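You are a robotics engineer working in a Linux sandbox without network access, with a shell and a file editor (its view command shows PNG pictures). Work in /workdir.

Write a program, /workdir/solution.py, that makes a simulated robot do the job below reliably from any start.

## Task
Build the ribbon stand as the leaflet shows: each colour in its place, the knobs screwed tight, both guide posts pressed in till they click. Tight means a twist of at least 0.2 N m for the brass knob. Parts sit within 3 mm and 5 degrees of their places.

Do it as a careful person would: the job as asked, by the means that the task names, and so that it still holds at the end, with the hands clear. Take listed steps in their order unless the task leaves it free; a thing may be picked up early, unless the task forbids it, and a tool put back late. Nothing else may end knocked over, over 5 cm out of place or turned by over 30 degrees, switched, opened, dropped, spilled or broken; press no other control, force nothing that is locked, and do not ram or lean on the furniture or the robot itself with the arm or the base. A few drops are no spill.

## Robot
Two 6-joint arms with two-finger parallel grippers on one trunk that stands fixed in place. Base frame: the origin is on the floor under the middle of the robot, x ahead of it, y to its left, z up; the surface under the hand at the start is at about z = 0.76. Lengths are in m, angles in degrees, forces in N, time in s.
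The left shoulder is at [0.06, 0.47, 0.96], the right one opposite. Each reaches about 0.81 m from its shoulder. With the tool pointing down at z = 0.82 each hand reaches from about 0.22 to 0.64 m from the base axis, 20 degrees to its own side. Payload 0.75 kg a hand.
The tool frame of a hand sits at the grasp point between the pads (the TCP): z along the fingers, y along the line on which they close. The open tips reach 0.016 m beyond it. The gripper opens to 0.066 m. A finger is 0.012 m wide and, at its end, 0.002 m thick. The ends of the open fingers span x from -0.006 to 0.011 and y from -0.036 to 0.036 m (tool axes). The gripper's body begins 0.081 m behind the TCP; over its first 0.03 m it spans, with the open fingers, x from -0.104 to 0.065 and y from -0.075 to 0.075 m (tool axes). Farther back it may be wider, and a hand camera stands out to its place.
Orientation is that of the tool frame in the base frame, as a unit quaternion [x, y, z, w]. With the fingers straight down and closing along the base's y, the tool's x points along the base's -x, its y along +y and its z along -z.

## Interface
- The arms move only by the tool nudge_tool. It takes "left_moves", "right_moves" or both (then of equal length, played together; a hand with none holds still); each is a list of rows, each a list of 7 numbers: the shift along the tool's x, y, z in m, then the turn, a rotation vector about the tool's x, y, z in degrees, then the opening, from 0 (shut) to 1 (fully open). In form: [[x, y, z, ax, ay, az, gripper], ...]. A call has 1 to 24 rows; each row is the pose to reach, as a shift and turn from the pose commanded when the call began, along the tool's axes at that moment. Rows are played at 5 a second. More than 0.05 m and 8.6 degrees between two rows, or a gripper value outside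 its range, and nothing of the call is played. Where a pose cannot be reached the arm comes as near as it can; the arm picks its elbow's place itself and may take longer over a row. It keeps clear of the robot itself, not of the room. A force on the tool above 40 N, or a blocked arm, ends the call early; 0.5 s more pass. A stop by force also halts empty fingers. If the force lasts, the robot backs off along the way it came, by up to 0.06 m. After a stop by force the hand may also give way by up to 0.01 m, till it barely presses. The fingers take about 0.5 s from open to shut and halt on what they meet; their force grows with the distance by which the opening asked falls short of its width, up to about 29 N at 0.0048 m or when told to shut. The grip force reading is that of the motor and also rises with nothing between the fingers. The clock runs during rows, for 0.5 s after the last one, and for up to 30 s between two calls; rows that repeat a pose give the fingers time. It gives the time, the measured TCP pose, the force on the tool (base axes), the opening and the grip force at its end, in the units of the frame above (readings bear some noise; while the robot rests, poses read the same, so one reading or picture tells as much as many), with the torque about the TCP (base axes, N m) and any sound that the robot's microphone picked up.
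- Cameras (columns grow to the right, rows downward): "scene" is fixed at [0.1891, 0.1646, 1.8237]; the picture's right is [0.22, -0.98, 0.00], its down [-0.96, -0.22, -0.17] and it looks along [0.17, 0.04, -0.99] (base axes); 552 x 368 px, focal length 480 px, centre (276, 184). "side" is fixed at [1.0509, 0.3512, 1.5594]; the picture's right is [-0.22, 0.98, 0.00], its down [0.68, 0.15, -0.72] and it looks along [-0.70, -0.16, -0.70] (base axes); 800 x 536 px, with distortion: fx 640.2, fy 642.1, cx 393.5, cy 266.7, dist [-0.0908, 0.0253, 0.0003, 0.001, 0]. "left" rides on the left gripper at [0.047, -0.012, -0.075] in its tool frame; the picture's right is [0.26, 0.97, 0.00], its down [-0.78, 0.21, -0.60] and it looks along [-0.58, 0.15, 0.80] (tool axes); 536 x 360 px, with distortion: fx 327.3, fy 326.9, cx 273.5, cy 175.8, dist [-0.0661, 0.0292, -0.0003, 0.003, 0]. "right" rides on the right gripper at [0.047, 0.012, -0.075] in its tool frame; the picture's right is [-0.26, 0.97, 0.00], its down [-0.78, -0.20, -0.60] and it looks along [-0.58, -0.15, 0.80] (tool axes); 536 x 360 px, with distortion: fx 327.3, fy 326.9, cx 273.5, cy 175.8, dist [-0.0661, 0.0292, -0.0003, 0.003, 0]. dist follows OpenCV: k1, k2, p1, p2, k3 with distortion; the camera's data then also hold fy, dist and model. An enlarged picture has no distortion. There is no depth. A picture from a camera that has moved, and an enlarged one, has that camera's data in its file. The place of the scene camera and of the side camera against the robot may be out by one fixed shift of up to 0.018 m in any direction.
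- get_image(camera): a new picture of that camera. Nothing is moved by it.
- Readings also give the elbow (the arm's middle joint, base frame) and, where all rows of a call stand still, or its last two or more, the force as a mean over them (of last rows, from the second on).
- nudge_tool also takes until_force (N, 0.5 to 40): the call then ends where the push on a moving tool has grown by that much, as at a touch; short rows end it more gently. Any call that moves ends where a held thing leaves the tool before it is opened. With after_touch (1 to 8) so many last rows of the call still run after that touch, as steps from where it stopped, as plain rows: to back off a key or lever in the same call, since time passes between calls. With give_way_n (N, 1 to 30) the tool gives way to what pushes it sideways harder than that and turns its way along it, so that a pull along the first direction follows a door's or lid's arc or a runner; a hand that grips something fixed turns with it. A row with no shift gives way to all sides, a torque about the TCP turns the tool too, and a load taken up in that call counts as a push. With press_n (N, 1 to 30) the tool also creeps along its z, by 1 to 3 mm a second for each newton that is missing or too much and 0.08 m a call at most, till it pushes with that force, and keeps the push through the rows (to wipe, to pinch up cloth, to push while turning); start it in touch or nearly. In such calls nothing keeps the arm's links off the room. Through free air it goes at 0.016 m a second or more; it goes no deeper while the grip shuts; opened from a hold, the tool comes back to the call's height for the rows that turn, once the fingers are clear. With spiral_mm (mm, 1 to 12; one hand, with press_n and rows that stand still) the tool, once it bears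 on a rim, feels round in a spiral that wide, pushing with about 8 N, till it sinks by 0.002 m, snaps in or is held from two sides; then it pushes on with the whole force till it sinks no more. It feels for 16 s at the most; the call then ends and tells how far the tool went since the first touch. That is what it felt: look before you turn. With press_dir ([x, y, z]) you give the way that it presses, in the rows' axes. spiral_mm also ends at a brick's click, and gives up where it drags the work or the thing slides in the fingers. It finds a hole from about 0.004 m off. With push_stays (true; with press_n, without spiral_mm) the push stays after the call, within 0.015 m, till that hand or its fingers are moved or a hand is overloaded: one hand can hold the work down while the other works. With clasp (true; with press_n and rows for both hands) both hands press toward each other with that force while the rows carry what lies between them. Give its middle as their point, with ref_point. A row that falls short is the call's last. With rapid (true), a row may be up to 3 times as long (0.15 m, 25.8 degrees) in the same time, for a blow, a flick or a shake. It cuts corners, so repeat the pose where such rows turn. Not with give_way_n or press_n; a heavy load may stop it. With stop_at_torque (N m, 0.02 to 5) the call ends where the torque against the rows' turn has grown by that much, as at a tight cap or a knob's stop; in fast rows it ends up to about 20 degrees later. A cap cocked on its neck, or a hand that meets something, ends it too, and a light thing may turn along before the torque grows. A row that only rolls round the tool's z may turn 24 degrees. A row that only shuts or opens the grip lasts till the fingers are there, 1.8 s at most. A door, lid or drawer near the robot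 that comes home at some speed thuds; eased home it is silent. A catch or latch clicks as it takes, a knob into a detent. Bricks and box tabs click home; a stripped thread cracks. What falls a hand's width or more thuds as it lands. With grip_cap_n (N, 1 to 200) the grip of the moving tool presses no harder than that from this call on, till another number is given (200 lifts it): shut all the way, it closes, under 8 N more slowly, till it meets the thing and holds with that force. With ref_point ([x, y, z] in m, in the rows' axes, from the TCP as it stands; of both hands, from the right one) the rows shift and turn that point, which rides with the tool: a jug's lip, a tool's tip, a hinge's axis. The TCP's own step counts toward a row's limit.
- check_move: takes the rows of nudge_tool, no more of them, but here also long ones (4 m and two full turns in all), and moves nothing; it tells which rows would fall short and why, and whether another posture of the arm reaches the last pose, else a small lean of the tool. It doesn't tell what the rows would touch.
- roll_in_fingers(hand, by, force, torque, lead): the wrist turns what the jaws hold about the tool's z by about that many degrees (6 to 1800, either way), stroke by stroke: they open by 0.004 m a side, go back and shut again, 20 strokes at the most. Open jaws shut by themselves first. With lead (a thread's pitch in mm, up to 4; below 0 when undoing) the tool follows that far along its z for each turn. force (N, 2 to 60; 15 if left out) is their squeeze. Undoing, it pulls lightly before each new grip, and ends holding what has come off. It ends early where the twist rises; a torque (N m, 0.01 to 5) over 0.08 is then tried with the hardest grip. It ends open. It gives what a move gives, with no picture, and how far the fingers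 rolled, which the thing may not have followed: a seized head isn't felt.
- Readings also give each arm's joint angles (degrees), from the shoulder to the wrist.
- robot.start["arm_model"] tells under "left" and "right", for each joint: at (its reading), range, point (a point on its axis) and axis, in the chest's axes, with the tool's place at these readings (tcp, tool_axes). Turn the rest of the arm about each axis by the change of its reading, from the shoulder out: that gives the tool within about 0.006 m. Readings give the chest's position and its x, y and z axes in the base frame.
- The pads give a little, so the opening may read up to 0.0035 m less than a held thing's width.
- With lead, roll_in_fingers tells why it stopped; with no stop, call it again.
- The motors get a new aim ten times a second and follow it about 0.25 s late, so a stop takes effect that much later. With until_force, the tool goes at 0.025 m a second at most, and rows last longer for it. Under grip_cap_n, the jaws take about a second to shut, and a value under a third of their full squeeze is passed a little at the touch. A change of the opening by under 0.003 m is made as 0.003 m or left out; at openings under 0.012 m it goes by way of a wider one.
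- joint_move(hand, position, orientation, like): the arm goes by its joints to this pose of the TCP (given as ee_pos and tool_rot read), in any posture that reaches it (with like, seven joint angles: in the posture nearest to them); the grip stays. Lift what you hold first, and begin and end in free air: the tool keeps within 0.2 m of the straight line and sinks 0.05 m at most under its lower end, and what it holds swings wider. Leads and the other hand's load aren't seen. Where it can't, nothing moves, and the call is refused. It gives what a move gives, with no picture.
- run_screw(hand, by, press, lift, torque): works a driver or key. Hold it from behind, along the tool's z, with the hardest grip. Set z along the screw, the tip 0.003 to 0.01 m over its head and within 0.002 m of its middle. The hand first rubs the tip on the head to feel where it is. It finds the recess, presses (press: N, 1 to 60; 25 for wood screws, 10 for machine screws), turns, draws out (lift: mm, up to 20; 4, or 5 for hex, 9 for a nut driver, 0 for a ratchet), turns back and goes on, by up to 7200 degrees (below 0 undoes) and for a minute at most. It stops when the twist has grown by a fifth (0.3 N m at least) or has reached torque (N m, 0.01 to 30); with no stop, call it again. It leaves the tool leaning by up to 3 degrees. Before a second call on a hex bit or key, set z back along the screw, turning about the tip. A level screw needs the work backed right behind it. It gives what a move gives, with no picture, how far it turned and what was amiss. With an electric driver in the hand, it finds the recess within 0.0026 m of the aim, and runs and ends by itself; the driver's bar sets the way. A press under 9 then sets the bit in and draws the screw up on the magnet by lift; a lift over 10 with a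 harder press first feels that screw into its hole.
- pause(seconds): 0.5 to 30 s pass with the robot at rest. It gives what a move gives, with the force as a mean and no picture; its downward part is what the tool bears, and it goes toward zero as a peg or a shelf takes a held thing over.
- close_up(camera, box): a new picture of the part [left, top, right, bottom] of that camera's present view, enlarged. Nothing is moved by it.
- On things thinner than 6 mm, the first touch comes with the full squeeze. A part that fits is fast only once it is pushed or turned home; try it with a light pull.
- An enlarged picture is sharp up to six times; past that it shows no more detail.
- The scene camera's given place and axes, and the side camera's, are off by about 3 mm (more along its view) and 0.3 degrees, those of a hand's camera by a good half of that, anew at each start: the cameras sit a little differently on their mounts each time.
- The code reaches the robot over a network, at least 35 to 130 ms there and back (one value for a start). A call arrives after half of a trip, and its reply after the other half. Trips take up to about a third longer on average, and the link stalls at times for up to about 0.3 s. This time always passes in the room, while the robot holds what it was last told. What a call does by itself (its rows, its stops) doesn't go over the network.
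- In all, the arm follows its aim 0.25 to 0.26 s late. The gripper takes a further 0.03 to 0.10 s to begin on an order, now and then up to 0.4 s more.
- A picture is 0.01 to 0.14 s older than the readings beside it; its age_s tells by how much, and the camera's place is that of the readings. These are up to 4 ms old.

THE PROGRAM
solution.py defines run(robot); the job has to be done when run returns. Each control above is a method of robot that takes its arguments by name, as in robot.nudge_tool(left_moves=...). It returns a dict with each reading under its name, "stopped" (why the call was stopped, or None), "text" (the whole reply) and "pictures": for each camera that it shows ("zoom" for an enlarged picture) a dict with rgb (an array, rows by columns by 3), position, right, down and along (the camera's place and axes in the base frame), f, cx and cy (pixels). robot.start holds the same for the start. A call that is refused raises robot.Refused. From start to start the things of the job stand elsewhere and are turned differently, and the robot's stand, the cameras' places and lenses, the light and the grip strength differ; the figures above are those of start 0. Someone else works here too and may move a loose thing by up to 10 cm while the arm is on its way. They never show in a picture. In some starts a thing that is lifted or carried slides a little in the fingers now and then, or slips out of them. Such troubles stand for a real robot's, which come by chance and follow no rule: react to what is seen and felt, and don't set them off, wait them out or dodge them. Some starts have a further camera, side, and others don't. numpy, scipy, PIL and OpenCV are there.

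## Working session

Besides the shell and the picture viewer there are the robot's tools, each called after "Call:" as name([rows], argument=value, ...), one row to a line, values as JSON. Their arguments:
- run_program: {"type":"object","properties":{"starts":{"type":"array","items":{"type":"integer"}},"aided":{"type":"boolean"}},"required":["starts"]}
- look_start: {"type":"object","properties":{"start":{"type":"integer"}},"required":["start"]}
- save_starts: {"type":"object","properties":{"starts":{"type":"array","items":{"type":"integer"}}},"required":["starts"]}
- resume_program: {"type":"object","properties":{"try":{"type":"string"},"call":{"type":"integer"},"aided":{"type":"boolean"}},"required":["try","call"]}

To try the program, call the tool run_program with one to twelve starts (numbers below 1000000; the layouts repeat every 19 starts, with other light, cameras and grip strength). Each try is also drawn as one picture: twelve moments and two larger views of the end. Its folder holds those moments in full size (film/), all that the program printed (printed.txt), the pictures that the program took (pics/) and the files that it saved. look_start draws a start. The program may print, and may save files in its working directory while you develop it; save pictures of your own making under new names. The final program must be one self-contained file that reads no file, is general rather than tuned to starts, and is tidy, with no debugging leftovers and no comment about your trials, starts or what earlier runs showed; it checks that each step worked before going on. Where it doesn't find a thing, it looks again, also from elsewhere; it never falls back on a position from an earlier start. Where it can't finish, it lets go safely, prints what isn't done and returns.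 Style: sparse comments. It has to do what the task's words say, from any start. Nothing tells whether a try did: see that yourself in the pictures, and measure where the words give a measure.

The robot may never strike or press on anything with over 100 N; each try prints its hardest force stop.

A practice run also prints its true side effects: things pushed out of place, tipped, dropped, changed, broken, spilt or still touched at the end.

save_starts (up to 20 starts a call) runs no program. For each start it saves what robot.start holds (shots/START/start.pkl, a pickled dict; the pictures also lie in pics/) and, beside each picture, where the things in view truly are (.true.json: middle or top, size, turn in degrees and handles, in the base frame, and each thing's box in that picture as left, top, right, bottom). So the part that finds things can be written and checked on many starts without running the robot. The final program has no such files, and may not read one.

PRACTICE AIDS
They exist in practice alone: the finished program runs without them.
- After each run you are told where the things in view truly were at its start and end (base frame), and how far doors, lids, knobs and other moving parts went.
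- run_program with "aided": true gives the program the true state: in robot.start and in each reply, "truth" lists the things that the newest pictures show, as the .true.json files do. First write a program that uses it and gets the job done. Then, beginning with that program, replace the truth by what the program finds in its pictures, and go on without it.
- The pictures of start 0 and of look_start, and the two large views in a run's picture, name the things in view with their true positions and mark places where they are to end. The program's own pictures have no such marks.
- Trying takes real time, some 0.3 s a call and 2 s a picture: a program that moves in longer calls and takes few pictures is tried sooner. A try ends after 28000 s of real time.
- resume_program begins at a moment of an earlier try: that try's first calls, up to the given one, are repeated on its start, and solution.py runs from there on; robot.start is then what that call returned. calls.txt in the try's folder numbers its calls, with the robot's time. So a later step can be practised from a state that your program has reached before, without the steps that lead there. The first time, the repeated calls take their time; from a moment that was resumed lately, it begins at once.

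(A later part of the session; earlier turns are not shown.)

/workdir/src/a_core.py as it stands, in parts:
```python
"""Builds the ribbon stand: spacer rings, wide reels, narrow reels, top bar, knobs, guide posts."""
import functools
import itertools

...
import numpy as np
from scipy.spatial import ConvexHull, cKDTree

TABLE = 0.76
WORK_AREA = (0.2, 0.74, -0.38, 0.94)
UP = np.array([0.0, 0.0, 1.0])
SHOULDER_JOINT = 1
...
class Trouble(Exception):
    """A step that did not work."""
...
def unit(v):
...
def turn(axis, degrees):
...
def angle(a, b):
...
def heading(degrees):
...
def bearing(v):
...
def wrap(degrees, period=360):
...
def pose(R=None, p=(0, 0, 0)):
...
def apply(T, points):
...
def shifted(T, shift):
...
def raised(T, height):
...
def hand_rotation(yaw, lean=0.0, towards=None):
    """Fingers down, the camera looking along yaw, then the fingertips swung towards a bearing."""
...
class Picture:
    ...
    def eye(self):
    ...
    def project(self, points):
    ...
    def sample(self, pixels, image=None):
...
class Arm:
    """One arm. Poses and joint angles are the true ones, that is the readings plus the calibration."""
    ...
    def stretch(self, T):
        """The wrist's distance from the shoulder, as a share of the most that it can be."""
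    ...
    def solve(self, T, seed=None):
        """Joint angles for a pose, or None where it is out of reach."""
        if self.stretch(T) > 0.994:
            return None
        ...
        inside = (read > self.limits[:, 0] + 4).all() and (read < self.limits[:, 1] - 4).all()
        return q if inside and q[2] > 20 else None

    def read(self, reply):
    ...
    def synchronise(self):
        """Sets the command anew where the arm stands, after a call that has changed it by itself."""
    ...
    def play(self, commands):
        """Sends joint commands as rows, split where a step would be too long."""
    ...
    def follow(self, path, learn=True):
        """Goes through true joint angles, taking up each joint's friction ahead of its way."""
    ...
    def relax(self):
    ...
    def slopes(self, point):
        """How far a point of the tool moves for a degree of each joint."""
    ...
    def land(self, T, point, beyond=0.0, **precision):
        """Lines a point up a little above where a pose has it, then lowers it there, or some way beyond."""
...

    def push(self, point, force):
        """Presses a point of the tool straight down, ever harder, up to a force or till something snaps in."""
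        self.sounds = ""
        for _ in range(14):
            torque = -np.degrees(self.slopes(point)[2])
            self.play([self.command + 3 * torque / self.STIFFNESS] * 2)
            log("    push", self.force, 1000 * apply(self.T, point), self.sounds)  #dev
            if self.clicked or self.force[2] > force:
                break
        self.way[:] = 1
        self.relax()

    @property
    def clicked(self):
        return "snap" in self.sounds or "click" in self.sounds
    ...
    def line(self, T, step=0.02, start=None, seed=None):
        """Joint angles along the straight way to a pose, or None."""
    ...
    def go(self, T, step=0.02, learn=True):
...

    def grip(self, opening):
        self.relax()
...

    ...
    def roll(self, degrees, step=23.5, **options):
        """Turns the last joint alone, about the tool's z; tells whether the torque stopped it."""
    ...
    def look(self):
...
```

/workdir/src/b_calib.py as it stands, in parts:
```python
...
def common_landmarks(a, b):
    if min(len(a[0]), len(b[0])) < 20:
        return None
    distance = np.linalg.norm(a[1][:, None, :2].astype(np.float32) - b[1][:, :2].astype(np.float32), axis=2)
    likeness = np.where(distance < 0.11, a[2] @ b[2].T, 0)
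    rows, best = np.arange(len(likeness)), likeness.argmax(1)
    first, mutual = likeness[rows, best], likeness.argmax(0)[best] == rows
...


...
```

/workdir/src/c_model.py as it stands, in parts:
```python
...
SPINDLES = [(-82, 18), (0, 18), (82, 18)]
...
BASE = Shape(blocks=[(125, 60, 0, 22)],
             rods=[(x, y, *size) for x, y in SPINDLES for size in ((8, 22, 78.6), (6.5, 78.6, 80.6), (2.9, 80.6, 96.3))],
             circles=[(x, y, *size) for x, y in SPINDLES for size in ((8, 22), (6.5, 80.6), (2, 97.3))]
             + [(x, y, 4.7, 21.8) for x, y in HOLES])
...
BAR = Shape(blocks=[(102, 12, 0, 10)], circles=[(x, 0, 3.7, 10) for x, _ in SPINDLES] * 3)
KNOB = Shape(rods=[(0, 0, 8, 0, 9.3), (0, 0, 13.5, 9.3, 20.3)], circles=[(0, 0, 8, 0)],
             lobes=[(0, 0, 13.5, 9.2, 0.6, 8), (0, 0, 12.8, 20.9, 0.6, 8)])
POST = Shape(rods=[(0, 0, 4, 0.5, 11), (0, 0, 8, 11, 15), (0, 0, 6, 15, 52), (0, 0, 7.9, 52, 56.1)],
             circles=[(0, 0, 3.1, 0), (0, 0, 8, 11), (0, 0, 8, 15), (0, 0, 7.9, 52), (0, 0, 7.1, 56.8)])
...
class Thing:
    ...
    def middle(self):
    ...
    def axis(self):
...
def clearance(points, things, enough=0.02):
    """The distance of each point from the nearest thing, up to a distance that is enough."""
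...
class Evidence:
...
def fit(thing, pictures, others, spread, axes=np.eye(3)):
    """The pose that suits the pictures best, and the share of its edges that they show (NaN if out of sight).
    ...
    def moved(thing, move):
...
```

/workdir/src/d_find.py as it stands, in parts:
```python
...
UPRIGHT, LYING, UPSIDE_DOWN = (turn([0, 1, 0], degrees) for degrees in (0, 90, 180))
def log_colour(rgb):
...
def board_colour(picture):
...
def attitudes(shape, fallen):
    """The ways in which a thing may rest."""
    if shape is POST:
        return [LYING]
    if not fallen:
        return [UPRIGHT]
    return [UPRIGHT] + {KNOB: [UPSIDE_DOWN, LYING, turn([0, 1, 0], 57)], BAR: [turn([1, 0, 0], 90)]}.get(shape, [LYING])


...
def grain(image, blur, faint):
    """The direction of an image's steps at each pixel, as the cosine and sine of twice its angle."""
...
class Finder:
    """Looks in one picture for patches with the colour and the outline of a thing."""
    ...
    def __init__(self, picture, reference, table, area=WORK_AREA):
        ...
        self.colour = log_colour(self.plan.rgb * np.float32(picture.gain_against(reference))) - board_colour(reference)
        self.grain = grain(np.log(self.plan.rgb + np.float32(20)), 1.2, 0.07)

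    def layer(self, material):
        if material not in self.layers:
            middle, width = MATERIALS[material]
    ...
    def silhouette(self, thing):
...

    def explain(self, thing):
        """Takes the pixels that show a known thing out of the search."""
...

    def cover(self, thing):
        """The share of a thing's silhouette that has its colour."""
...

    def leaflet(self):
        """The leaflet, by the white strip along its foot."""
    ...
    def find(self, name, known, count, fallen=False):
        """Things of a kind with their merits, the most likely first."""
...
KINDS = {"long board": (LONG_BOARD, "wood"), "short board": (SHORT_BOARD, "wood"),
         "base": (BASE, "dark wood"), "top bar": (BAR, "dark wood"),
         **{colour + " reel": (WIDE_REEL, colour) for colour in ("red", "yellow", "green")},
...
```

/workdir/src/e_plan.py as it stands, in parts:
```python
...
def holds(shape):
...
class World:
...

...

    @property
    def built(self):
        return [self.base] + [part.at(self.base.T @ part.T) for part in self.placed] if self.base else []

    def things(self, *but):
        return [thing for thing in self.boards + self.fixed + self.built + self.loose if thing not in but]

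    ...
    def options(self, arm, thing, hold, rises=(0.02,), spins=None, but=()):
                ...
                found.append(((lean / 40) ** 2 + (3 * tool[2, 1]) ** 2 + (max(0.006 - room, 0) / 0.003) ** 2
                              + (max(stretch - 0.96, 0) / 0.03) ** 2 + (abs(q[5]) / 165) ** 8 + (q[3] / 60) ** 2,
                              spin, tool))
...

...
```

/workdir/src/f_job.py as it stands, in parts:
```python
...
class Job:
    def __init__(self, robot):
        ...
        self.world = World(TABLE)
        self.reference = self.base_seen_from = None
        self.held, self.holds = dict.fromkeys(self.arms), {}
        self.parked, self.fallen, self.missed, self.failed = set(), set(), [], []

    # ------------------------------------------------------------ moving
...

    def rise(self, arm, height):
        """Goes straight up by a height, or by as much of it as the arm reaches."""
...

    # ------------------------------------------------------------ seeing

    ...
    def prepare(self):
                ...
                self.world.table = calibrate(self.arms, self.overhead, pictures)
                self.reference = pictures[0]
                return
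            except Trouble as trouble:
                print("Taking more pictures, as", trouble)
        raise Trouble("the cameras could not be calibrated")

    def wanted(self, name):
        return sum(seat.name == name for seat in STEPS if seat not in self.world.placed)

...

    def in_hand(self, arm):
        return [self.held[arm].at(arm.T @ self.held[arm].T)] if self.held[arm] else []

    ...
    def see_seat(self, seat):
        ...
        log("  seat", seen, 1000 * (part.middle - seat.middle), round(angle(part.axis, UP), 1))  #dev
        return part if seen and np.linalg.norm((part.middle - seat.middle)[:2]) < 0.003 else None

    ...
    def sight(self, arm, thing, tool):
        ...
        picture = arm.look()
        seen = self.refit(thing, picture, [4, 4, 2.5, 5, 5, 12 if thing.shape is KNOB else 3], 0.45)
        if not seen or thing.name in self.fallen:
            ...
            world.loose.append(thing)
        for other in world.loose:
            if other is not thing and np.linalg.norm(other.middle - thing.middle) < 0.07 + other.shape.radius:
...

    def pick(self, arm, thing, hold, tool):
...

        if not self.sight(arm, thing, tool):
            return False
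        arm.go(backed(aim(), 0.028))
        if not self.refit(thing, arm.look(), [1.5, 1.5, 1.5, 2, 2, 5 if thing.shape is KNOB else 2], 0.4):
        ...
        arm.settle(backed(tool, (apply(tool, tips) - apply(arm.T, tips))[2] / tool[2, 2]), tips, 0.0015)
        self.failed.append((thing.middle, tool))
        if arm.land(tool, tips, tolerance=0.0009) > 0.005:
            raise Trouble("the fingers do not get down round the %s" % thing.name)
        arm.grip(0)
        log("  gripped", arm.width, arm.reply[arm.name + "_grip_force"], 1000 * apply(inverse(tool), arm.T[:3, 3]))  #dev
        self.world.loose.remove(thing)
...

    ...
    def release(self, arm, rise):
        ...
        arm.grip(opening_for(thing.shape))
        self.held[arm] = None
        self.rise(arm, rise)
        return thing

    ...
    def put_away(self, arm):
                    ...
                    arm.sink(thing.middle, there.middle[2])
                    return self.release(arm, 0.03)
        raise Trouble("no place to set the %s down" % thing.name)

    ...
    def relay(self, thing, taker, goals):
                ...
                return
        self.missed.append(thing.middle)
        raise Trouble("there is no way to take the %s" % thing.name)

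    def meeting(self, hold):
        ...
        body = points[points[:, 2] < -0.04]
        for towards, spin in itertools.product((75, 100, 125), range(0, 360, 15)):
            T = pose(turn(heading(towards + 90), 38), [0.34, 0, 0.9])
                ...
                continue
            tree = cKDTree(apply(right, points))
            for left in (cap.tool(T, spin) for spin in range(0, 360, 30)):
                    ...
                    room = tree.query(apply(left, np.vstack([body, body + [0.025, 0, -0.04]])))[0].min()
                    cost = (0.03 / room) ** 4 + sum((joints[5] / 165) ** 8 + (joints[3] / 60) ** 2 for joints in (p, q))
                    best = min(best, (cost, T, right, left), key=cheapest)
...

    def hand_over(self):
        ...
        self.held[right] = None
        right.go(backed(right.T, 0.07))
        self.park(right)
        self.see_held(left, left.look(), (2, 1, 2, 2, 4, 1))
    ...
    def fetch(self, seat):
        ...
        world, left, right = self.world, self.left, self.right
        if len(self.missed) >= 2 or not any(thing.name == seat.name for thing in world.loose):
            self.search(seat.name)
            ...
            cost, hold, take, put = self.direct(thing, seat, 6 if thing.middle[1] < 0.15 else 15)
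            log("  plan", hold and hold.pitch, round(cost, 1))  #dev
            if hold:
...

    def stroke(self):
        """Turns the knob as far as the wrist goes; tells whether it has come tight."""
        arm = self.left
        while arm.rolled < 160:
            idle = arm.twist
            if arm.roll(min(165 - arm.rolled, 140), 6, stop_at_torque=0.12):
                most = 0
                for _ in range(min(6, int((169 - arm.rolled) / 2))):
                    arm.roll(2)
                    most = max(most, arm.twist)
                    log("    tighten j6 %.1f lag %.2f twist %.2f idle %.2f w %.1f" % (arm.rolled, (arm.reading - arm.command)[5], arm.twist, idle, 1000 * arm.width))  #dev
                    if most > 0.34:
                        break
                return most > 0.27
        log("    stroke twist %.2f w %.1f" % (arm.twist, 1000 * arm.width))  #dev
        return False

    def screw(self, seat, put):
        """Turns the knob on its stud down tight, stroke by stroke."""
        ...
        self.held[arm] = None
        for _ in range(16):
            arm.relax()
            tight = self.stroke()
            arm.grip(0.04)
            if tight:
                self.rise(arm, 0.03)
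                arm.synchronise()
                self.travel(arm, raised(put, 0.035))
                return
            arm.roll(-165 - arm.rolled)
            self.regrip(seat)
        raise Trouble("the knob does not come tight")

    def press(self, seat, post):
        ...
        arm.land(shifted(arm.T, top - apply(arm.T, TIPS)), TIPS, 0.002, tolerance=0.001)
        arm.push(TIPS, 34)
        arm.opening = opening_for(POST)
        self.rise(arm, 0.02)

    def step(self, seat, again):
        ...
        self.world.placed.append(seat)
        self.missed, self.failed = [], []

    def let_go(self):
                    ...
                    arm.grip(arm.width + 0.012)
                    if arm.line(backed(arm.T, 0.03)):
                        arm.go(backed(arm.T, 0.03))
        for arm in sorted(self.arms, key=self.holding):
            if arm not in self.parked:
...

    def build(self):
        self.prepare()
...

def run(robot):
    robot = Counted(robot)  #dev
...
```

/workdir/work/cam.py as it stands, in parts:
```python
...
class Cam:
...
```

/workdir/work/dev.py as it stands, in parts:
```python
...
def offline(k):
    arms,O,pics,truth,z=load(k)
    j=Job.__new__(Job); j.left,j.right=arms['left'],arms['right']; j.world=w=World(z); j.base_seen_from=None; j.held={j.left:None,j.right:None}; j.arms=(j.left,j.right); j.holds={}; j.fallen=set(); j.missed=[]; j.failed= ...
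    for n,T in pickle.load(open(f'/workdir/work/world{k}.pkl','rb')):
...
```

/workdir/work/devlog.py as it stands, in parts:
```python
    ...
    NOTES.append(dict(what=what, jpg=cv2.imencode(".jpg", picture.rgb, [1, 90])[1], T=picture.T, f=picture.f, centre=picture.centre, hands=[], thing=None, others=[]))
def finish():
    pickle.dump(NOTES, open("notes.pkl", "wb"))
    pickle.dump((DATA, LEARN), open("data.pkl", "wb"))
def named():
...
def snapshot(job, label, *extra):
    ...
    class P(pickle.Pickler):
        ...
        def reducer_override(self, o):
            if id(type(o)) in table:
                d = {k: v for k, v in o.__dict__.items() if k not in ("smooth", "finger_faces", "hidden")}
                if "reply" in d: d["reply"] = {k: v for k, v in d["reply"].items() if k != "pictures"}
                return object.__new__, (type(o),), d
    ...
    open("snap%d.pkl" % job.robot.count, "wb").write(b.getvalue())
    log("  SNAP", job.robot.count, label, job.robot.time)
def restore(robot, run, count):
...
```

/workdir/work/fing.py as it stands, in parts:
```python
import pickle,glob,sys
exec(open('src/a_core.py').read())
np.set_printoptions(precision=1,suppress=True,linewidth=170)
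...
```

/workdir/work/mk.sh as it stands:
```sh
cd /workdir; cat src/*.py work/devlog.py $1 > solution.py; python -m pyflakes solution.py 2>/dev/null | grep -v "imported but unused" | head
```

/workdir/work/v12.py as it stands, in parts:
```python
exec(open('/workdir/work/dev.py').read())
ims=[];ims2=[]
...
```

```bash
cd /workdir; cut -c1-150 runs/026*/log.txt
```

```text
moved q3 61.18 lag [-0.26  0.14  1.18 -0.06 -0.65  0.07] F [-9.  11.4 -3.9] [362.8  72.5 982.8] t 2.4
   wait q3 61.16 lag [-0.28  0.12  1.16 -0.01 -0.7   0.06] F [-8.  11.6 -3.6] [362.9  72.3 983. ] t 3.5
   wait q3 61.08 lag [-0.27  0.17  1.08 -0.01 -0.63  0.06] F [-7.7 10.8 -3.6] [362.9  72.2 983. ] t 4.7
   wait q3 61.03 lag [-0.26  0.19  1.03 -0.01 -0.63  0.07] F [-7.9  9.5 -2.9] [362.9  72.  983.1] t 5.8
   rows q3 60.95 lag [-0.25  0.23  0.95 -0.01 -0.6   0.08] F [-6.3  8.8 -2.3] [363.   71.8 983.2] t 7.0
   rows q3 60.93 lag [-0.23  0.24  0.93 -0.01 -0.6   0.09] F [-5.7  8.1 -2.4] [362.9  71.6 983.2] t 9.2
moved q3 46.08 lag [-0.06  0.11  1.08 -0.06 -0.5   0.16] F [-10.9  14.7  -5.5] [377.2  50.4 994.5] t 10.9
   wait q3 45.96 lag [-0.05  0.16  0.96 -0.07 -0.42  0.17] F [-9.7 13.7 -4.7] [377.2  50.3 994.6] t 12.0
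   wait q3 45.95 lag [-0.04  0.17  0.95 -0.06 -0.42  0.17] F [-9.1 12.5 -4.4] [377.2  50.2 994.6] t 13.1
   wait q3 45.87 lag [-0.03  0.21  0.87 -0.06 -0.4   0.18] F [-8.5 11.1 -3.5] [377.2  50.  994.6] t 14.2
   rows q3 45.85 lag [-0.02  0.22  0.85 -0.06 -0.4   0.19] F [-8.6 11.  -4.8] [377.2  49.9 994.6] t 15.4
   rows q3 45.84 lag [-0.02  0.24  0.84 -0.05 -0.36  0.09] F [-7.8  9.6 -2.4] [377.1  50.  994.5] t 17.7
moved q3 39.96 lag [ 0.01  0.1   0.96 -0.04 -0.39  0.21] F [-11.8  16.6  -5.4] [381.5  43.6 998.4] t 19.3
   wait q3 39.87 lag [ 0.01  0.15  0.87 -0.04 -0.34  0.21] F [-10.6  15.7  -5.7] [381.5  43.5 998.4] t 20.4
   wait q3 39.83 lag [ 0.02  0.17  0.83 -0.04 -0.32  0.22] F [-10.1  13.1  -4.9] [381.5  43.4 998.4] t 21.5
   wait q3 39.76 lag [ 0.02  0.21  0.76 -0.04 -0.3   0.13] F [-8.6 11.  -3.2] [381.6  43.3 998.4] t 22.7
   rows q3 39.76 lag [ 0.02  0.21  0.76 -0.04 -0.3   0.13] F [-7.6  9.3 -2.7] [381.6  43.3 998.4] t 23.9
   rows q3 39.76 lag [ 0.03  0.23  0.76 -0.04 -0.32  0.13] F [-7.   8.7 -1.8] [381.6  43.2 998.2] t 26.1
moved q3 45.44 lag [ 0.    2.65  0.44 -0.02 -0.03  0.21] F [  9.3 -12.7   1.2] [377.5  48.9 974.4] t 27.8
   wait q3 45.39 lag [ 0.    2.64  0.39 -0.02  0.01  0.21] F [ 6.1 -8.7  0.1] [377.5  48.9 974.8] t 28.9
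   wait q3 45.37 lag [-0.02  2.61  0.37  0.04 -0.02  0.19] F [ 6.2 -8.8 -0.8] [377.6  48.8 975.1] t 30.0
   wait q3 45.38 lag [ 0.    2.57  0.38 -0.03 -0.03  0.21] F [ 6.6 -8.1 -1.7] [377.6  48.8 975.5] t 31.1
   rows q3 45.46 lag [ 0.04  2.49  0.46 -0.03 -0.01  0.15] F [ 6.3 -7.4 -0.6] [377.1  48.9 975.8] t 32.3
   rows q3 45.36 lag [ 0.02  2.47  0.36 -0.03  0.02  0.13] F [ 6.4 -7.6  0. ] [377.4  48.8 976.5] t 34.5
moved q3 31.84 lag [ 0.03 -0.36  1.84 -0.04 -0.83  0.22] F [-11.7  16.7  -6.5] [ 386.5   36.6 1001.9] t 36.1
   wait q3 31.83 lag [ 0.02 -0.35  1.83  0.02 -0.86  0.22] F [-11.1  14.9  -6.5] [ 386.5   36.5 1001.9] t 37.3
   wait q3 31.78 lag [ 0.02 -0.33  1.78  0.02 -0.83  0.22] F [-11.3  14.2  -4.2] [ 386.5   36.5 1001.9] t 38.4
   wait q3 31.75 lag [ 0.01 -0.31  1.75  0.02 -0.84  0.22] F [-9.9 12.2 -4.6] [ 386.6   36.4 1001.9] t 39.5
   rows q3 31.70 lag [ 0.01 -0.28  1.7   0.02 -0.81  0.22] F [-9.7 12.2 -4.9] [ 386.6   36.4 1001.9] t 40.7
   rows q3 31.67 lag [ 0.02 -0.26  1.67  0.02 -0.8   0.23] F [-7.6  9.6 -3.2] [ 386.6   36.3 1001.8] t 42.9
moved q3 25.62 lag [ 0.03 -0.25  1.62 -0.04 -0.66  0.23] F [-10.4  15.4  -5.5] [ 389.1   33.1 1003.6] t 44.6
   wait q3 25.66 lag [ 0.01 -0.26  1.66  0.02 -0.69  0.22] F [-11.2  15.2  -5.1] [ 389.2   33.  1003.5] t 45.7
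   wait q3 25.59 lag [ 0.02 -0.22  1.59  0.02 -0.67  0.23] F [-10.2  13.2  -4.1] [ 389.2   32.9 1003.5] t 46.8
   wait q3 25.52 lag [ 0.02 -0.19  1.52  0.02 -0.62  0.23] F [-8.6 13.2 -4.5] [ 389.2   32.9 1003.5] t 47.9
   rows q3 25.51 lag [ 0.02 -0.17  1.51  0.02 -0.64  0.23] F [-9.3 10.9 -4.2] [ 389.2   32.8 1003.4] t 49.1
   rows q3 25.42 lag [ 0.04 -0.11  1.42 -0.04 -0.59  0.23] F [-8.3  9.4 -3.3] [ 389.2   32.8 1003.3] t 51.3
moved q3 30.09 lag [0.04 2.87 0.09 0.01 0.24 0.24] F [ 15.  -20.4   4.4] [387.5  34.8 980.1] t 53.0
   wait q3 30.09 lag [ 0.06  2.85  0.09 -0.    0.26  0.25] F [ 14.6 -18.9   4. ] [387.4  34.8 980.3] t 54.1
   wait q3 30.15 lag [0.06 2.79 0.15 0.   0.23 0.26] F [ 13.4 -18.1   3.8] [387.3  34.8 980.6] t 55.2
   wait q3 30.19 lag [0.04 2.79 0.19 0.05 0.17 0.15] F [ 13.9 -17.1   3.5] [387.4  34.8 980.4] t 56.3
   rows q3 30.23 lag [ 0.07  2.73  0.23 -0.02  0.15  0.17] F [ 12.6 -15.5   3.7] [387.3  34.8 980.7] t 57.5
   rows q3 30.26 lag [ 0.1   2.65  0.26 -0.01  0.12  0.19] F [ 11.1 -13.7   2.8] [387.1  34.6 981.3] t 59.8
moved q3 22.63 lag [ 0.1  -0.68  2.63 -0.04 -1.29  0.3 ] F [-10.1  14.1  -5.7] [ 390.    30.9 1003.5] t 61.4
   wait q3 22.55 lag [ 0.1  -0.65  2.55 -0.04 -1.26  0.3 ] F [-9.6 12.1 -4.5] [ 390.    30.9 1003.6] t 62.5
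   wait q3 22.56 lag [ 0.08 -0.65  2.56  0.02 -1.3   0.29] F [-9. 12. -4.] [ 390.1   30.8 1003.6] t 63.6
   wait q3 22.48 lag [ 0.08 -0.6   2.48  0.02 -1.25  0.29] F [-6.8 10.6 -3.9] [ 390.1   30.8 1003.5] t 64.7
   rows q3 22.47 lag [ 0.07 -0.6   2.47  0.02 -1.26  0.29] F [-8.2 10.3 -3. ] [ 390.2   30.8 1003.5] t 65.9
   rows q3 22.35 lag [ 0.09 -0.52  2.35 -0.04 -1.19  0.29] F [-7.7  7.9 -2.3] [ 390.2   30.8 1003.4] t 68.2
moved q3 17.46 lag [ 0.07 -0.15  1.46  0.02 -0.65  0.29] F [-6.3  9.5 -3.2] [ 391.1   29.6 1004.6] t 69.8
   wait q3 17.40 lag [ 0.06 -0.11  1.4   0.02 -0.63  0.28] F [-6.1  8.9 -1.9] [ 391.2   29.6 1004.5] t 70.9
   wait q3 17.33 lag [ 0.06 -0.07  1.33  0.02 -0.6   0.28] F [-6.4  7.1 -2.3] [ 391.2   29.6 1004.5] t 72.0
   wait q3 17.29 lag [ 0.05 -0.05  1.29  0.02 -0.59  0.27] F [-6.4  6.9 -1.5] [ 391.3   29.6 1004.5] t 73.1
   rows q3 17.20 lag [ 0.05 -0.    1.2   0.02 -0.53  0.27] F [-5.   7.9 -0.6] [ 391.3   29.6 1004.5] t 74.3
   rows q3 17.20 lag [ 0.04  0.01  1.2   0.02 -0.55  0.27] F [-4.1  5.6  0.5] [ 391.4   29.6 1004.3] t 76.6
moved q3 31.68 lag [ 0.05  2.17  1.68  0.   -0.62  0.15] F [ 15.5 -19.8   4.7] [386.8  35.7 978.7] t 78.2
   wait q3 31.73 lag [ 0.05  2.13  1.73  0.   -0.65  0.15] F [ 14.5 -19.    4.9] [386.8  35.7 978.9] t 79.4
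   wait q3 31.79 lag [ 0.03  2.06  1.79  0.06 -0.71  0.15] F [ 13.4 -17.2   4. ] [386.8  35.7 979.2] t 80.5
   wait q3 31.81 lag [ 0.01  2.01  1.81  0.05 -0.69  0.13] F [ 12.  -17.6   3. ] [386.9  35.9 979.6] t 81.6
   rows q3 31.81 lag [ 0.04  1.98  1.81 -0.02 -0.7   0.14] F [ 11.3 -14.6   3.2] [386.9  35.9 979.9] t 82.8
   rows q3 31.86 lag [ 0.06  1.92  1.86  0.04 -0.79  0.17] F [  9.9 -14.    2.3] [386.7  35.5 980.2] t 85.0
```

```bash
cd /workdir; cp -r src work/src_025; python - <<'EOF'
import re
def sub(path, old, new, count=1):
    s=open(path).read(); assert old in s, (path, old[:60]); open(path,'w').write(s.replace(old,new,count))
def between(path, a, b, new):
    s=open(path).read(); i=s.index(a); j=s.index(b,i); open(path,'w').write(s[:i]+new+s[j:])
A='src/a_core.py'; B='src/b_calib.py'; D='src/d_find.py'; E='src/e_plan.py'; F='src/f_job.py'

between(A,'    def push(self, point, force):','    @property\n    def clicked','''    def push(self, point, force):
        """Presses a point of the tool straight down, ever harder, up to a force or till something snaps in."""
        j, self.sounds = SHOULDER_JOINT, ""
        command = self.command.copy()
        command[j] = max(command[j], self.reading[j] - self.lag[1, j])
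        for _ in range(int(force / 2.5)):
            command = command - 3 * np.degrees(self.slopes(point)[2]) / self.STIFFNESS
            self.play([command] * 2)
            log("    push", self.force, 1000 * apply(self.T, point), self.sounds)  #dev
            if self.clicked or self.force[2] > force:
                break
        self.way[:] = 1

''')
sub(A,"if self.stretch(T) > 0.994:","if self.stretch(T) > 0.997:")
sub(A,"return q if inside and q[2] > 20 else None","return q if inside and q[2] > 18 else None")
sub(A,'''    def grip(self, opening):''','''    def shift_along(self, way):
        """Goes straight along a way, or as much of it as the arm reaches."""
        for share in (1, 0.8, 0.6, 0.4, 0.2):
            path = self.line(shifted(self.T, share * way), 0.01)
            if path:
                return self.follow(path)

    def rise(self, height):
        self.shift_along(UP * height)

    def back_off(self, distance):
        self.shift_along(-distance * self.T[:3, 2])

    def grip(self, opening):''')

between(B,'    distance = np.linalg.norm(a[1][:, None, :2]','    rows, best =','''    a, b = ([part[cKDTree(other[1]).query(one[1], distance_upper_bound=0.11)[0] < 1] for part in one]
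            for one, other in ((a, b), (b, a)))
    if min(len(a[0]), len(b[0])) < 20:
        return None
    likeness = (a[2] @ b[2].T) * (cdist(a[1], b[1], "sqeuclidean") < 0.11 ** 2)
''')
sub(B,'''    if min(len(a[0]), len(b[0])) < 20:
        return None
    a, b = (''','''    a, b = (''')
sub(A,"from scipy.spatial import ConvexHull, cKDTree\n","from scipy.spatial import ConvexHull, cKDTree\nfrom scipy.spatial.distance import cdist\n")

sub(D,'''    if shape is POST:
        return [LYING]
    if not fallen:
        return [UPRIGHT]
    return [UPRIGHT] + {KNOB: [UPSIDE_DOWN, LYING, turn([0, 1, 0], 57)], BAR: [turn([1, 0, 0], 90)]}.get(shape, [LYING])
''','''    ways = {POST: [LYING, UPRIGHT, UPSIDE_DOWN], KNOB: [UPRIGHT, UPSIDE_DOWN, LYING, turn([0, 1, 0], 57)],
            BAR: [UPRIGHT, turn([1, 0, 0], 90)]}.get(shape, [UPRIGHT, LYING])
    return ways if fallen else ways[:1]
''')
sub(D,'''        self.grain = grain(np.log(self.plan.rgb + np.float32(20)), 1.2, 0.07)
''','''        self.grain = grain(np.log(self.plan.rgb + np.float32(20)), 1.2, 0.07)
        before = log_colour(reference.sample(reference.project(self.plan.points))) - board_colour(reference)
        self.changed = (np.abs(cv2.blur(self.colour - before, (3, 3))) > [0.12, 0.12, 0.2]).any(-1)
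''')
sub(D,'''    def cover(self, thing):''','''    def unchanged(self, thing):
        """Whether the place of a thing looks as it did in the reference picture."""
        inside = self.silhouette(thing) > 0
        return self.changed[inside].sum() < 0.15 * inside.sum()

    def without(self, things, changes_only=False):
        """The same search, leaving out the pixels of known things, and those that have not changed if asked."""
        other = copy.copy(self)
        for thing in things:
            other.free = other.free & (cv2.dilate(self.silhouette(thing), np.ones((3, 3))) == 0)
        if changes_only:
            patches = cv2.erode(np.uint8(self.changed & other.free), np.ones((2, 2)))
            other.free = other.free & (cv2.dilate(patches, np.ones((11, 11))) > 0)
        return other

    def cover(self, thing):''')
between(D,'    def explain(self, thing):','    def unchanged','')
sub(A,"import functools\n","import copy\nimport functools\n")

sub(E,"(max(stretch - 0.96, 0) / 0.03) ** 2","(max(stretch - 0.94, 0) / 0.02) ** 2")

sub(F,'''        self.reference = self.base_seen_from = None
        self.held, self.holds = dict.fromkeys(self.arms), {}
        self.parked, self.fallen, self.missed, self.failed = set(), set(), [], []
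''','''        self.reference = self.finder = self.base_seen_from = None
        self.held, self.holds, self.parked = dict.fromkeys(self.arms), {}, set()
        self.as_found, self.last_seen, self.failed = [], [], []
''')
between(F,'    def rise(self, arm, height):','    # ------------------------------------------------------------ seeing','')
between(F,'    def wanted(self, name):','    def in_hand(self, arm):','''    def missing(self, name):
        return (sum(seat.name == name for seat in STEPS if seat not in self.world.placed)
                - sum(thing.name == name for thing in self.world.loose))

    def survey(self, picture=None):
        """Finds the fixtures and the base with the overhead camera, and forgets the parts that may have moved."""
        self.park(self.right)
        self.park(self.left)
        world, finder = self.world, Finder(picture or self.overhead.survey(), self.reference, self.world.table)
        keep("survey", finder.picture)  #dev
        world.fixed[1:] = [finder.leaflet()]
        self.finder = finder = finder.without(world.fixed[1:])
        still = [thing for thing in world.loose if thing in self.as_found and finder.unchanged(thing)]
        self.last_seen += [thing for thing in world.loose if thing not in still]
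        world.loose, world.boards, self.base_seen_from = still, [], None
        for name in ("long board", "short board"):
            world.boards += [thing for _, thing in finder.find(name, world.boards, 1)[:1]]
        if not (world.base and self.refit(world.base, finder.picture, [3, 3, 1, 0.1, 0.1, 1.5], 0.5)):
            found = finder.find("base", world.boards, 1)
            if not found:
                raise Trouble("the base is not found")
            log("  found base", "%.2f" % found[0][0], 1000 * found[0][1].middle)  #dev
            before, world.base = world.base, found[0][1]
            if world.placed and world.base.T[:3, 0] @ before.T[:3, 0] < 0:
                world.base.T = world.base.T @ pose(turn(UP, 180))

    def candidates(self, finder, name, fallen, changes_only=False):
        """What may be loose parts of a kind in a picture; one that may have fallen is also sought on the stand."""
        world = self.world
        known = [part for part in world.built if not fallen or KINDS[part.name][1] == KINDS[name][1]] + world.loose
        found = finder.without(known, changes_only).find(
            name, world.boards + world.built + world.loose, self.missing(name), fallen)
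        log("  found", name, [("%.2f" % merit, np.round(1000 * thing.middle).tolist(), "%.2f" % thing.axis[2]) for merit, thing in found[:5]])  #dev
        return [(merit, thing) for merit, thing in found if merit > 0.12][:self.missing(name) + 2]

    def views(self, point):
        """Two pictures of a place from near by, from different sides."""
        options, pictures = [], []
        for arm, yaw, height in itertools.product(self.arms, range(0, 360, 30), (0.09, 0.13, 0.17)):
            T = pose(hand_rotation(yaw), point + height * (UP - 0.65 * heading(yaw)))
            q = arm.solve(T) if arm.stretch(T) < 0.98 else None
            if q is not None and self.world.room(T, Arm.FULL) > 0.012:
                sight = np.linspace(point, (T @ arm.camera)[:3, 3], 60)[6:]
                if clearance(sight, self.world.things()).min() > 0.003:
                    options.append((20 * height + abs(q[5]) / 180 + (arm is self.right), arm, T))
        for _, arm, T in sorted(options, key=cheapest):
            if all(angle((T @ arm.camera)[:3, 3] - point, picture.eye - point) > 35 for picture in pictures):
                arm.opening = Arm.FULL
                self.travel(arm, T)
                pictures.append(arm.look())
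                if len(pictures) == 2:
                    return pictures

    def examine(self, guess, fallen):
        """The part that two pictures from near by agree on at about a place, or None."""
        pictures, guesses, best = self.views(guess.middle), [guess], (0.43, None)
        if not pictures:
            return None
        area = np.repeat(guess.middle[:2], 2) + np.array([-1, 1, -1, 1]) * (guess.shape.radius + 0.035)
        finder = Finder(pictures[0], self.reference, self.world.table, area)
        guesses += [thing for _, thing in self.candidates(finder, guess.name, fallen)]
        others, spin = self.world.things(), 12 if guess.shape is KNOB else 3
        for thing in guesses:
            supports = []
            for picture, spread in zip(pictures * 2, ([4, 4, 3, 5, 5, spin], [2, 2, 2, 3, 3, 3], [0.7] * 6)):
                thing.T, support = fit(thing, [picture], others, spread)
                supports.append(np.nan_to_num(support))
            merit = np.mean(supports[1:]) * min(1, 0.7 + 2 * finder.cover(thing))
            note("examined %s %.2f %s %s" % (thing.name, merit, np.round(supports, 2), np.round(1000 * thing.middle)), pictures[0], thing, thing.T, finder.cover(thing), others)  #dev
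            if merit > best[0] and clearance(thing.middle[None], others)[0] > 0.002:
                best = (merit, thing)
        return best[1]

    def locate(self, name, found, fallen):
        """Adds missing parts to the loose ones, taking a close look at all but the plainest candidates."""
        for merit, thing in found:
            if self.missing(name) and clearance(thing.middle[None], self.world.loose)[0] > 0:
                thing = thing if merit > 0.5 and not fallen else self.examine(thing, fallen)
                self.world.loose += [thing] if thing else []

    def take_stock(self, needed):
        """Looks for the missing parts in the latest survey, and for the needed one all over the table."""
        finder, self.finder = self.finder, None
        names = sorted(dict.fromkeys(seat.name for seat in STEPS), key=lambda name: name == needed)
        if finder and not self.as_found:
            for name in dict.fromkeys(seat.name for seat in STEPS):
                self.locate(name, self.candidates(finder, name, False), False)
            self.as_found = list(self.world.loose)
        elif finder:
            for name in names:
                self.locate(name, [(0, thing) for thing in self.last_seen[::-1] if thing.name == name], True)
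                for changes_only in (True, False):
                    if self.missing(name):
                        self.locate(name, self.candidates(finder, name, True, changes_only), True)
        self.last_seen = []
        if finder and not self.world.parts(needed):
            for picture in self.tour(60 * len(self.failed)):
                area = np.repeat(picture.eye[:2], 2) + np.array([-1, 1, -1, 1]) * 0.25
                found = self.candidates(Finder(picture, self.reference, self.world.table, area), needed, True)
                self.locate(needed, [(merit, thing) for merit, thing in found[:1] if merit > 0.28], True)
                if self.world.parts(needed):
                    break
        if not self.world.parts(needed):
            raise Trouble("no %s is found" % needed)

''')
sub(F,"return part if seen and np.linalg.norm((part.middle - seat.middle)[:2]) < 0.003 else None",
"""miss = part.middle - seat.middle
        return part if seen and np.linalg.norm(miss[:2]) < 0.003 and miss[2] > -0.005 else None""")
between(F,'        seen = self.refit(thing, picture, [4, 4, 2.5, 5, 5, 12','        for other in world.loose:','''        if not self.refit(thing, picture, [4, 4, 2.5, 5, 5, 12 if thing.shape is KNOB else 3], 0.42):
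            world.loose.remove(thing)
            raise Trouble("the %s is not where it was seen" % thing.name)
''')
sub(F,'''        if not self.sight(arm, thing, tool):
            return False
''','''        self.failed.append((thing.middle, tool))
        if not self.sight(arm, thing, tool):
            self.failed.pop()
            return False
''')
sub(F,'''        self.failed.append((thing.middle, tool))
        if arm.land(''','''        if arm.land(''')
sub(F,'''        self.held[arm] = None
        self.rise(arm, rise)''','''        self.held[arm] = None
        arm.rise(rise)''')
sub(F,"return self.release(arm, 0.03)\n        raise","return world.loose.append(self.release(arm, 0.03))\n        raise")
s=open(F).read(); s=re.sub(r"self\.rise\(arm, ","arm.rise(",s); open(F,'w').write(s)
sub(F,"        self.missed.append(thing.middle)\n","")
between(F,'        for towards, spin in itertools.product((75, 100, 125)','            tree = cKDTree','''        for y, towards, spin in itertools.product((0, -0.06), (75, 100, 125), range(0, 360, 15)):
            T = pose(turn(heading(towards + 90), 38), [0.34, y, 0.9])
            right = hold.tool(T, spin)
            q = self.right.solve(right) if angle(right[:3, 2], -UP) < 72 else None
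            if q is None or q[4] < 15 or self.right.solve(backed(right, 0.05), q) is None:
                continue
''')
sub(F,"cost = (0.03 / room) ** 4 + sum((joints[5] / 165) ** 8 + (joints[3] / 60) ** 2 for joints in (p, q))",
"cost = (0.03 / room) ** 4 + sum((joints[5] / 165) ** 8 + (joints[3] / 60) ** 2 + (45 / joints[2]) ** 4\n                                                    for joints in (p, q))")
sub(F,"        right.go(backed(right.T, 0.07))\n","        right.back_off(0.07)\n")
between(F,'        if len(self.missed) >= 2 or not any(','            log("  plan"','''        self.take_stock(seat.name)
        for _ in range(6):
            thing = min(world.parts(seat.name), key=lambda thing: (
                thing.middle[2] < world.table + BASE_TOP or clearance(thing.middle[None], [world.base], 0.04)[0] > 0.03,
                np.linalg.norm(thing.middle - left.shoulder)))
            thing.T = facing(thing, unit(left.shoulder - thing.middle) + UP)
            cost, hold, take, put = self.direct(thing, seat, 15)
            if cost > 4 and any(take[0] + 3 < cost for take in self.takes(right, thing, holds(seat.shape))):
                hold = None
''')
sub(E,'''    def things(self, *but):''','''    def parts(self, name):
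        return [thing for thing in self.loose if thing.name == name]

    def things(self, *but):''')
between(F,'    def stroke(self):','    def screw(self','''    def stroke(self):
        """Turns the knob as far as the wrist goes, leaning on it so that the base stays; returns the most twist met."""
        arm, most = self.left, 0
        arm.push(PADS, 8)
        while arm.rolled < 160:
            if arm.roll(min(165 - arm.rolled, 140), 6, stop_at_torque=0.12):
                arm.push(PADS, 12)
                for _ in range(min(8, int((170 - arm.rolled) / 2))):
                    arm.roll(2)
                    most = max(most, arm.twist)
                    log("    tighten j6 %.1f lag %.2f twist %.2f w %.1f" % (arm.rolled, (arm.reading - arm.command)[5], arm.twist, 1000 * arm.width), arm.force)  #dev
                    if most > 0.42:
                        break
                break
        log("    stroke twist %.2f w %.1f" % (arm.twist, 1000 * arm.width), arm.force)  #dev
        return most

''')
between(F,'        for _ in range(16):\n            arm.relax()','            arm.roll(-165','''        arm.relax()
        enough = 0.38
        for _ in range(16):
            twist = self.stroke()
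            arm.grip(0.04)
            if twist > enough:
                arm.rise(0.03)
                arm.synchronise()
                self.travel(arm, raised(put, 0.035))
                return
            enough = max(enough - 0.04 * (twist > 0), 0.3)
''')
sub(F,"        arm.push(TIPS, 34)\n","        arm.push(TIPS, 34)\n        arm.relax()\n")
sub(F,"        self.missed, self.failed = [], []\n","        self.failed = []\n")
sub(F,'''                    if arm.line(backed(arm.T, 0.03)):
                        arm.go(backed(arm.T, 0.03))
''','''                    arm.back_off(0.03)
''')
between(F,'    def build(self):','def run(robot):','''    def draw_near(self):
        """Slides the base a little towards the left arm, where that would have to work stretched out."""
        arm, base, world = self.left, self.world.base, self.world
        tools = [raised(holds(seat.shape)[0].tool(base.T @ seat.T, 0), 0.015) for seat in STEPS[-5:]]
        outline = apply(base.T, BASE.lines[0][BASE.lines[0][:, 2] < 0.001] + UP * 0.004)

        def cost(shift):
            way = outline + np.linspace(0, 1, 6)[1:, None, None] * shift
            if shift.any() and (clearance(way, world.things(base)) < np.minimum(
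                    clearance(outline, world.things(base)) - 0.0005, 0.008)).any():
                return np.inf
            return max(0.945, *(arm.stretch(shifted(tool, shift)) for tool in tools)) + 0.012 * shift.any() + 0.1 * np.linalg.norm(shift)

        shift = min((length * heading(way) for length in (0, 0.015, 0.025, 0.035) for way in range(0, 360, 15)), key=cost)
        if not shift.any():
            return
        log("  draw near", 1000 * shift, cost(shift), cost(0 * shift))  #dev
        spindle = apply(base.T, np.array([*SPINDLES[1], 62]) / 1000)
        tool = min((pose(hand_rotation(bearing(shift) + side), spindle) for side in (-90, 90)),
                   key=lambda tool: abs(wrap(bearing(-tool[:3, 0]) - bearing(spindle - arm.shoulder))))
        arm.opening = 0.04
        self.travel(arm, raised(tool, 0.06))
        arm.go(tool, 0.01)
        arm.grip(0.022)
        arm.go(shifted(tool, shift + 0.003 * unit(shift)), 0.003)
        arm.grip(0.04)
        arm.rise(0.06)
        base.T = shifted(base.T, shift)
        self.survey()

    def build(self):
        self.prepare()
        for seat in STEPS:
            for attempt in range(8):
                try:
                    if attempt:
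                        self.let_go()
                        self.survey()
                    if not self.as_found:
                        self.take_stock(seat.name)
                        self.draw_near()
                    self.step(seat, attempt > 0)
                    break
                except (Trouble, self.robot.Refused) as trouble:
                    print("Trying again, as", trouble)
                    log("TROUBLE", trouble)  #dev
            else:
                raise Trouble("the %s could not be fitted" % seat.name)


''')
sub(F,'''                self.reference = pictures[0]
                return
            except Trouble as trouble:
                print("Taking more pictures, as", trouble)
''','''            except Trouble as trouble:
                print("Taking more pictures, as", trouble)
            else:
                self.reference = pictures[0]
                return self.survey(self.reference)
''')
sub('work/devlog.py','def finish():\n','def finish():\n    log("CPU", time.process_time())\n')
sub('work/devlog.py','log("  SNAP", job.robot.count, label, job.robot.time)','log("  SNAP", job.robot.count, label, job.robot.time, "cpu", round(time.process_time()))')
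sub('work/devlog.py','if k not in ("smooth", "finger_faces", "hidden")}','if k not in ("smooth", "finger_faces", "hidden")}\n                if "finder" in d: d["finder"] = None')
sub('work/dev.py','j.fallen=set(); j.missed=[]; j.failed=[]','j.failed=[]; j.finder=None; j.as_found=[1]; j.last_seen=[]')
EOF
sh work/mk.sh; grep -n "missed\|fallen\.\|explain\|self.rise\|wanted(" src/*.py; cat work/v12.py | head -30
```

```text
src/f_job.py:457:            raise Trouble("the left hand missed the guide post's cap")
exec(open('/workdir/work/dev.py').read())
ims=[];ims2=[]
for k in (1,3,5,6,13,15,16,17):
    d=pickle.load(open(f'/workdir/work/sv{k}.pkl','rb')); s=P(d[:4]); truth,z=d[4:]
    F=Finder(s,s,z)
    for t in truth:
        for key,mat in(('ring','black'),('post','steel')):
            if key in t['name'] and (key=='post' and k<14 or key=='ring' and (t['tilt']>2 or t['centre'][2]<.77)):
                c=np.array(t['centre']); px=(c[:2]-F.plan.origin)/F.STEP; x,y=px.astype(int); h=30
                L=F.layer(mat)[y-h:y+h,x-h:x+h]; im=gam(Plan(s,z+.015,(c[0]-.045,c[0]+.045,c[1]-.045,c[1]+.045),.0006).rgb)[:150,:150]
                ims.append(np.hstack([im,cv2.resize(cv2.cvtColor((L*255).astype(np.uint8),cv2.COLOR_GRAY2BGR),(150,150),interpolation=0)])); cv2.putText(ims[-1],str(k),(2,12),0,.45,(0,255,255))
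mont(ims,'/workdir/work/a.png',5)
```

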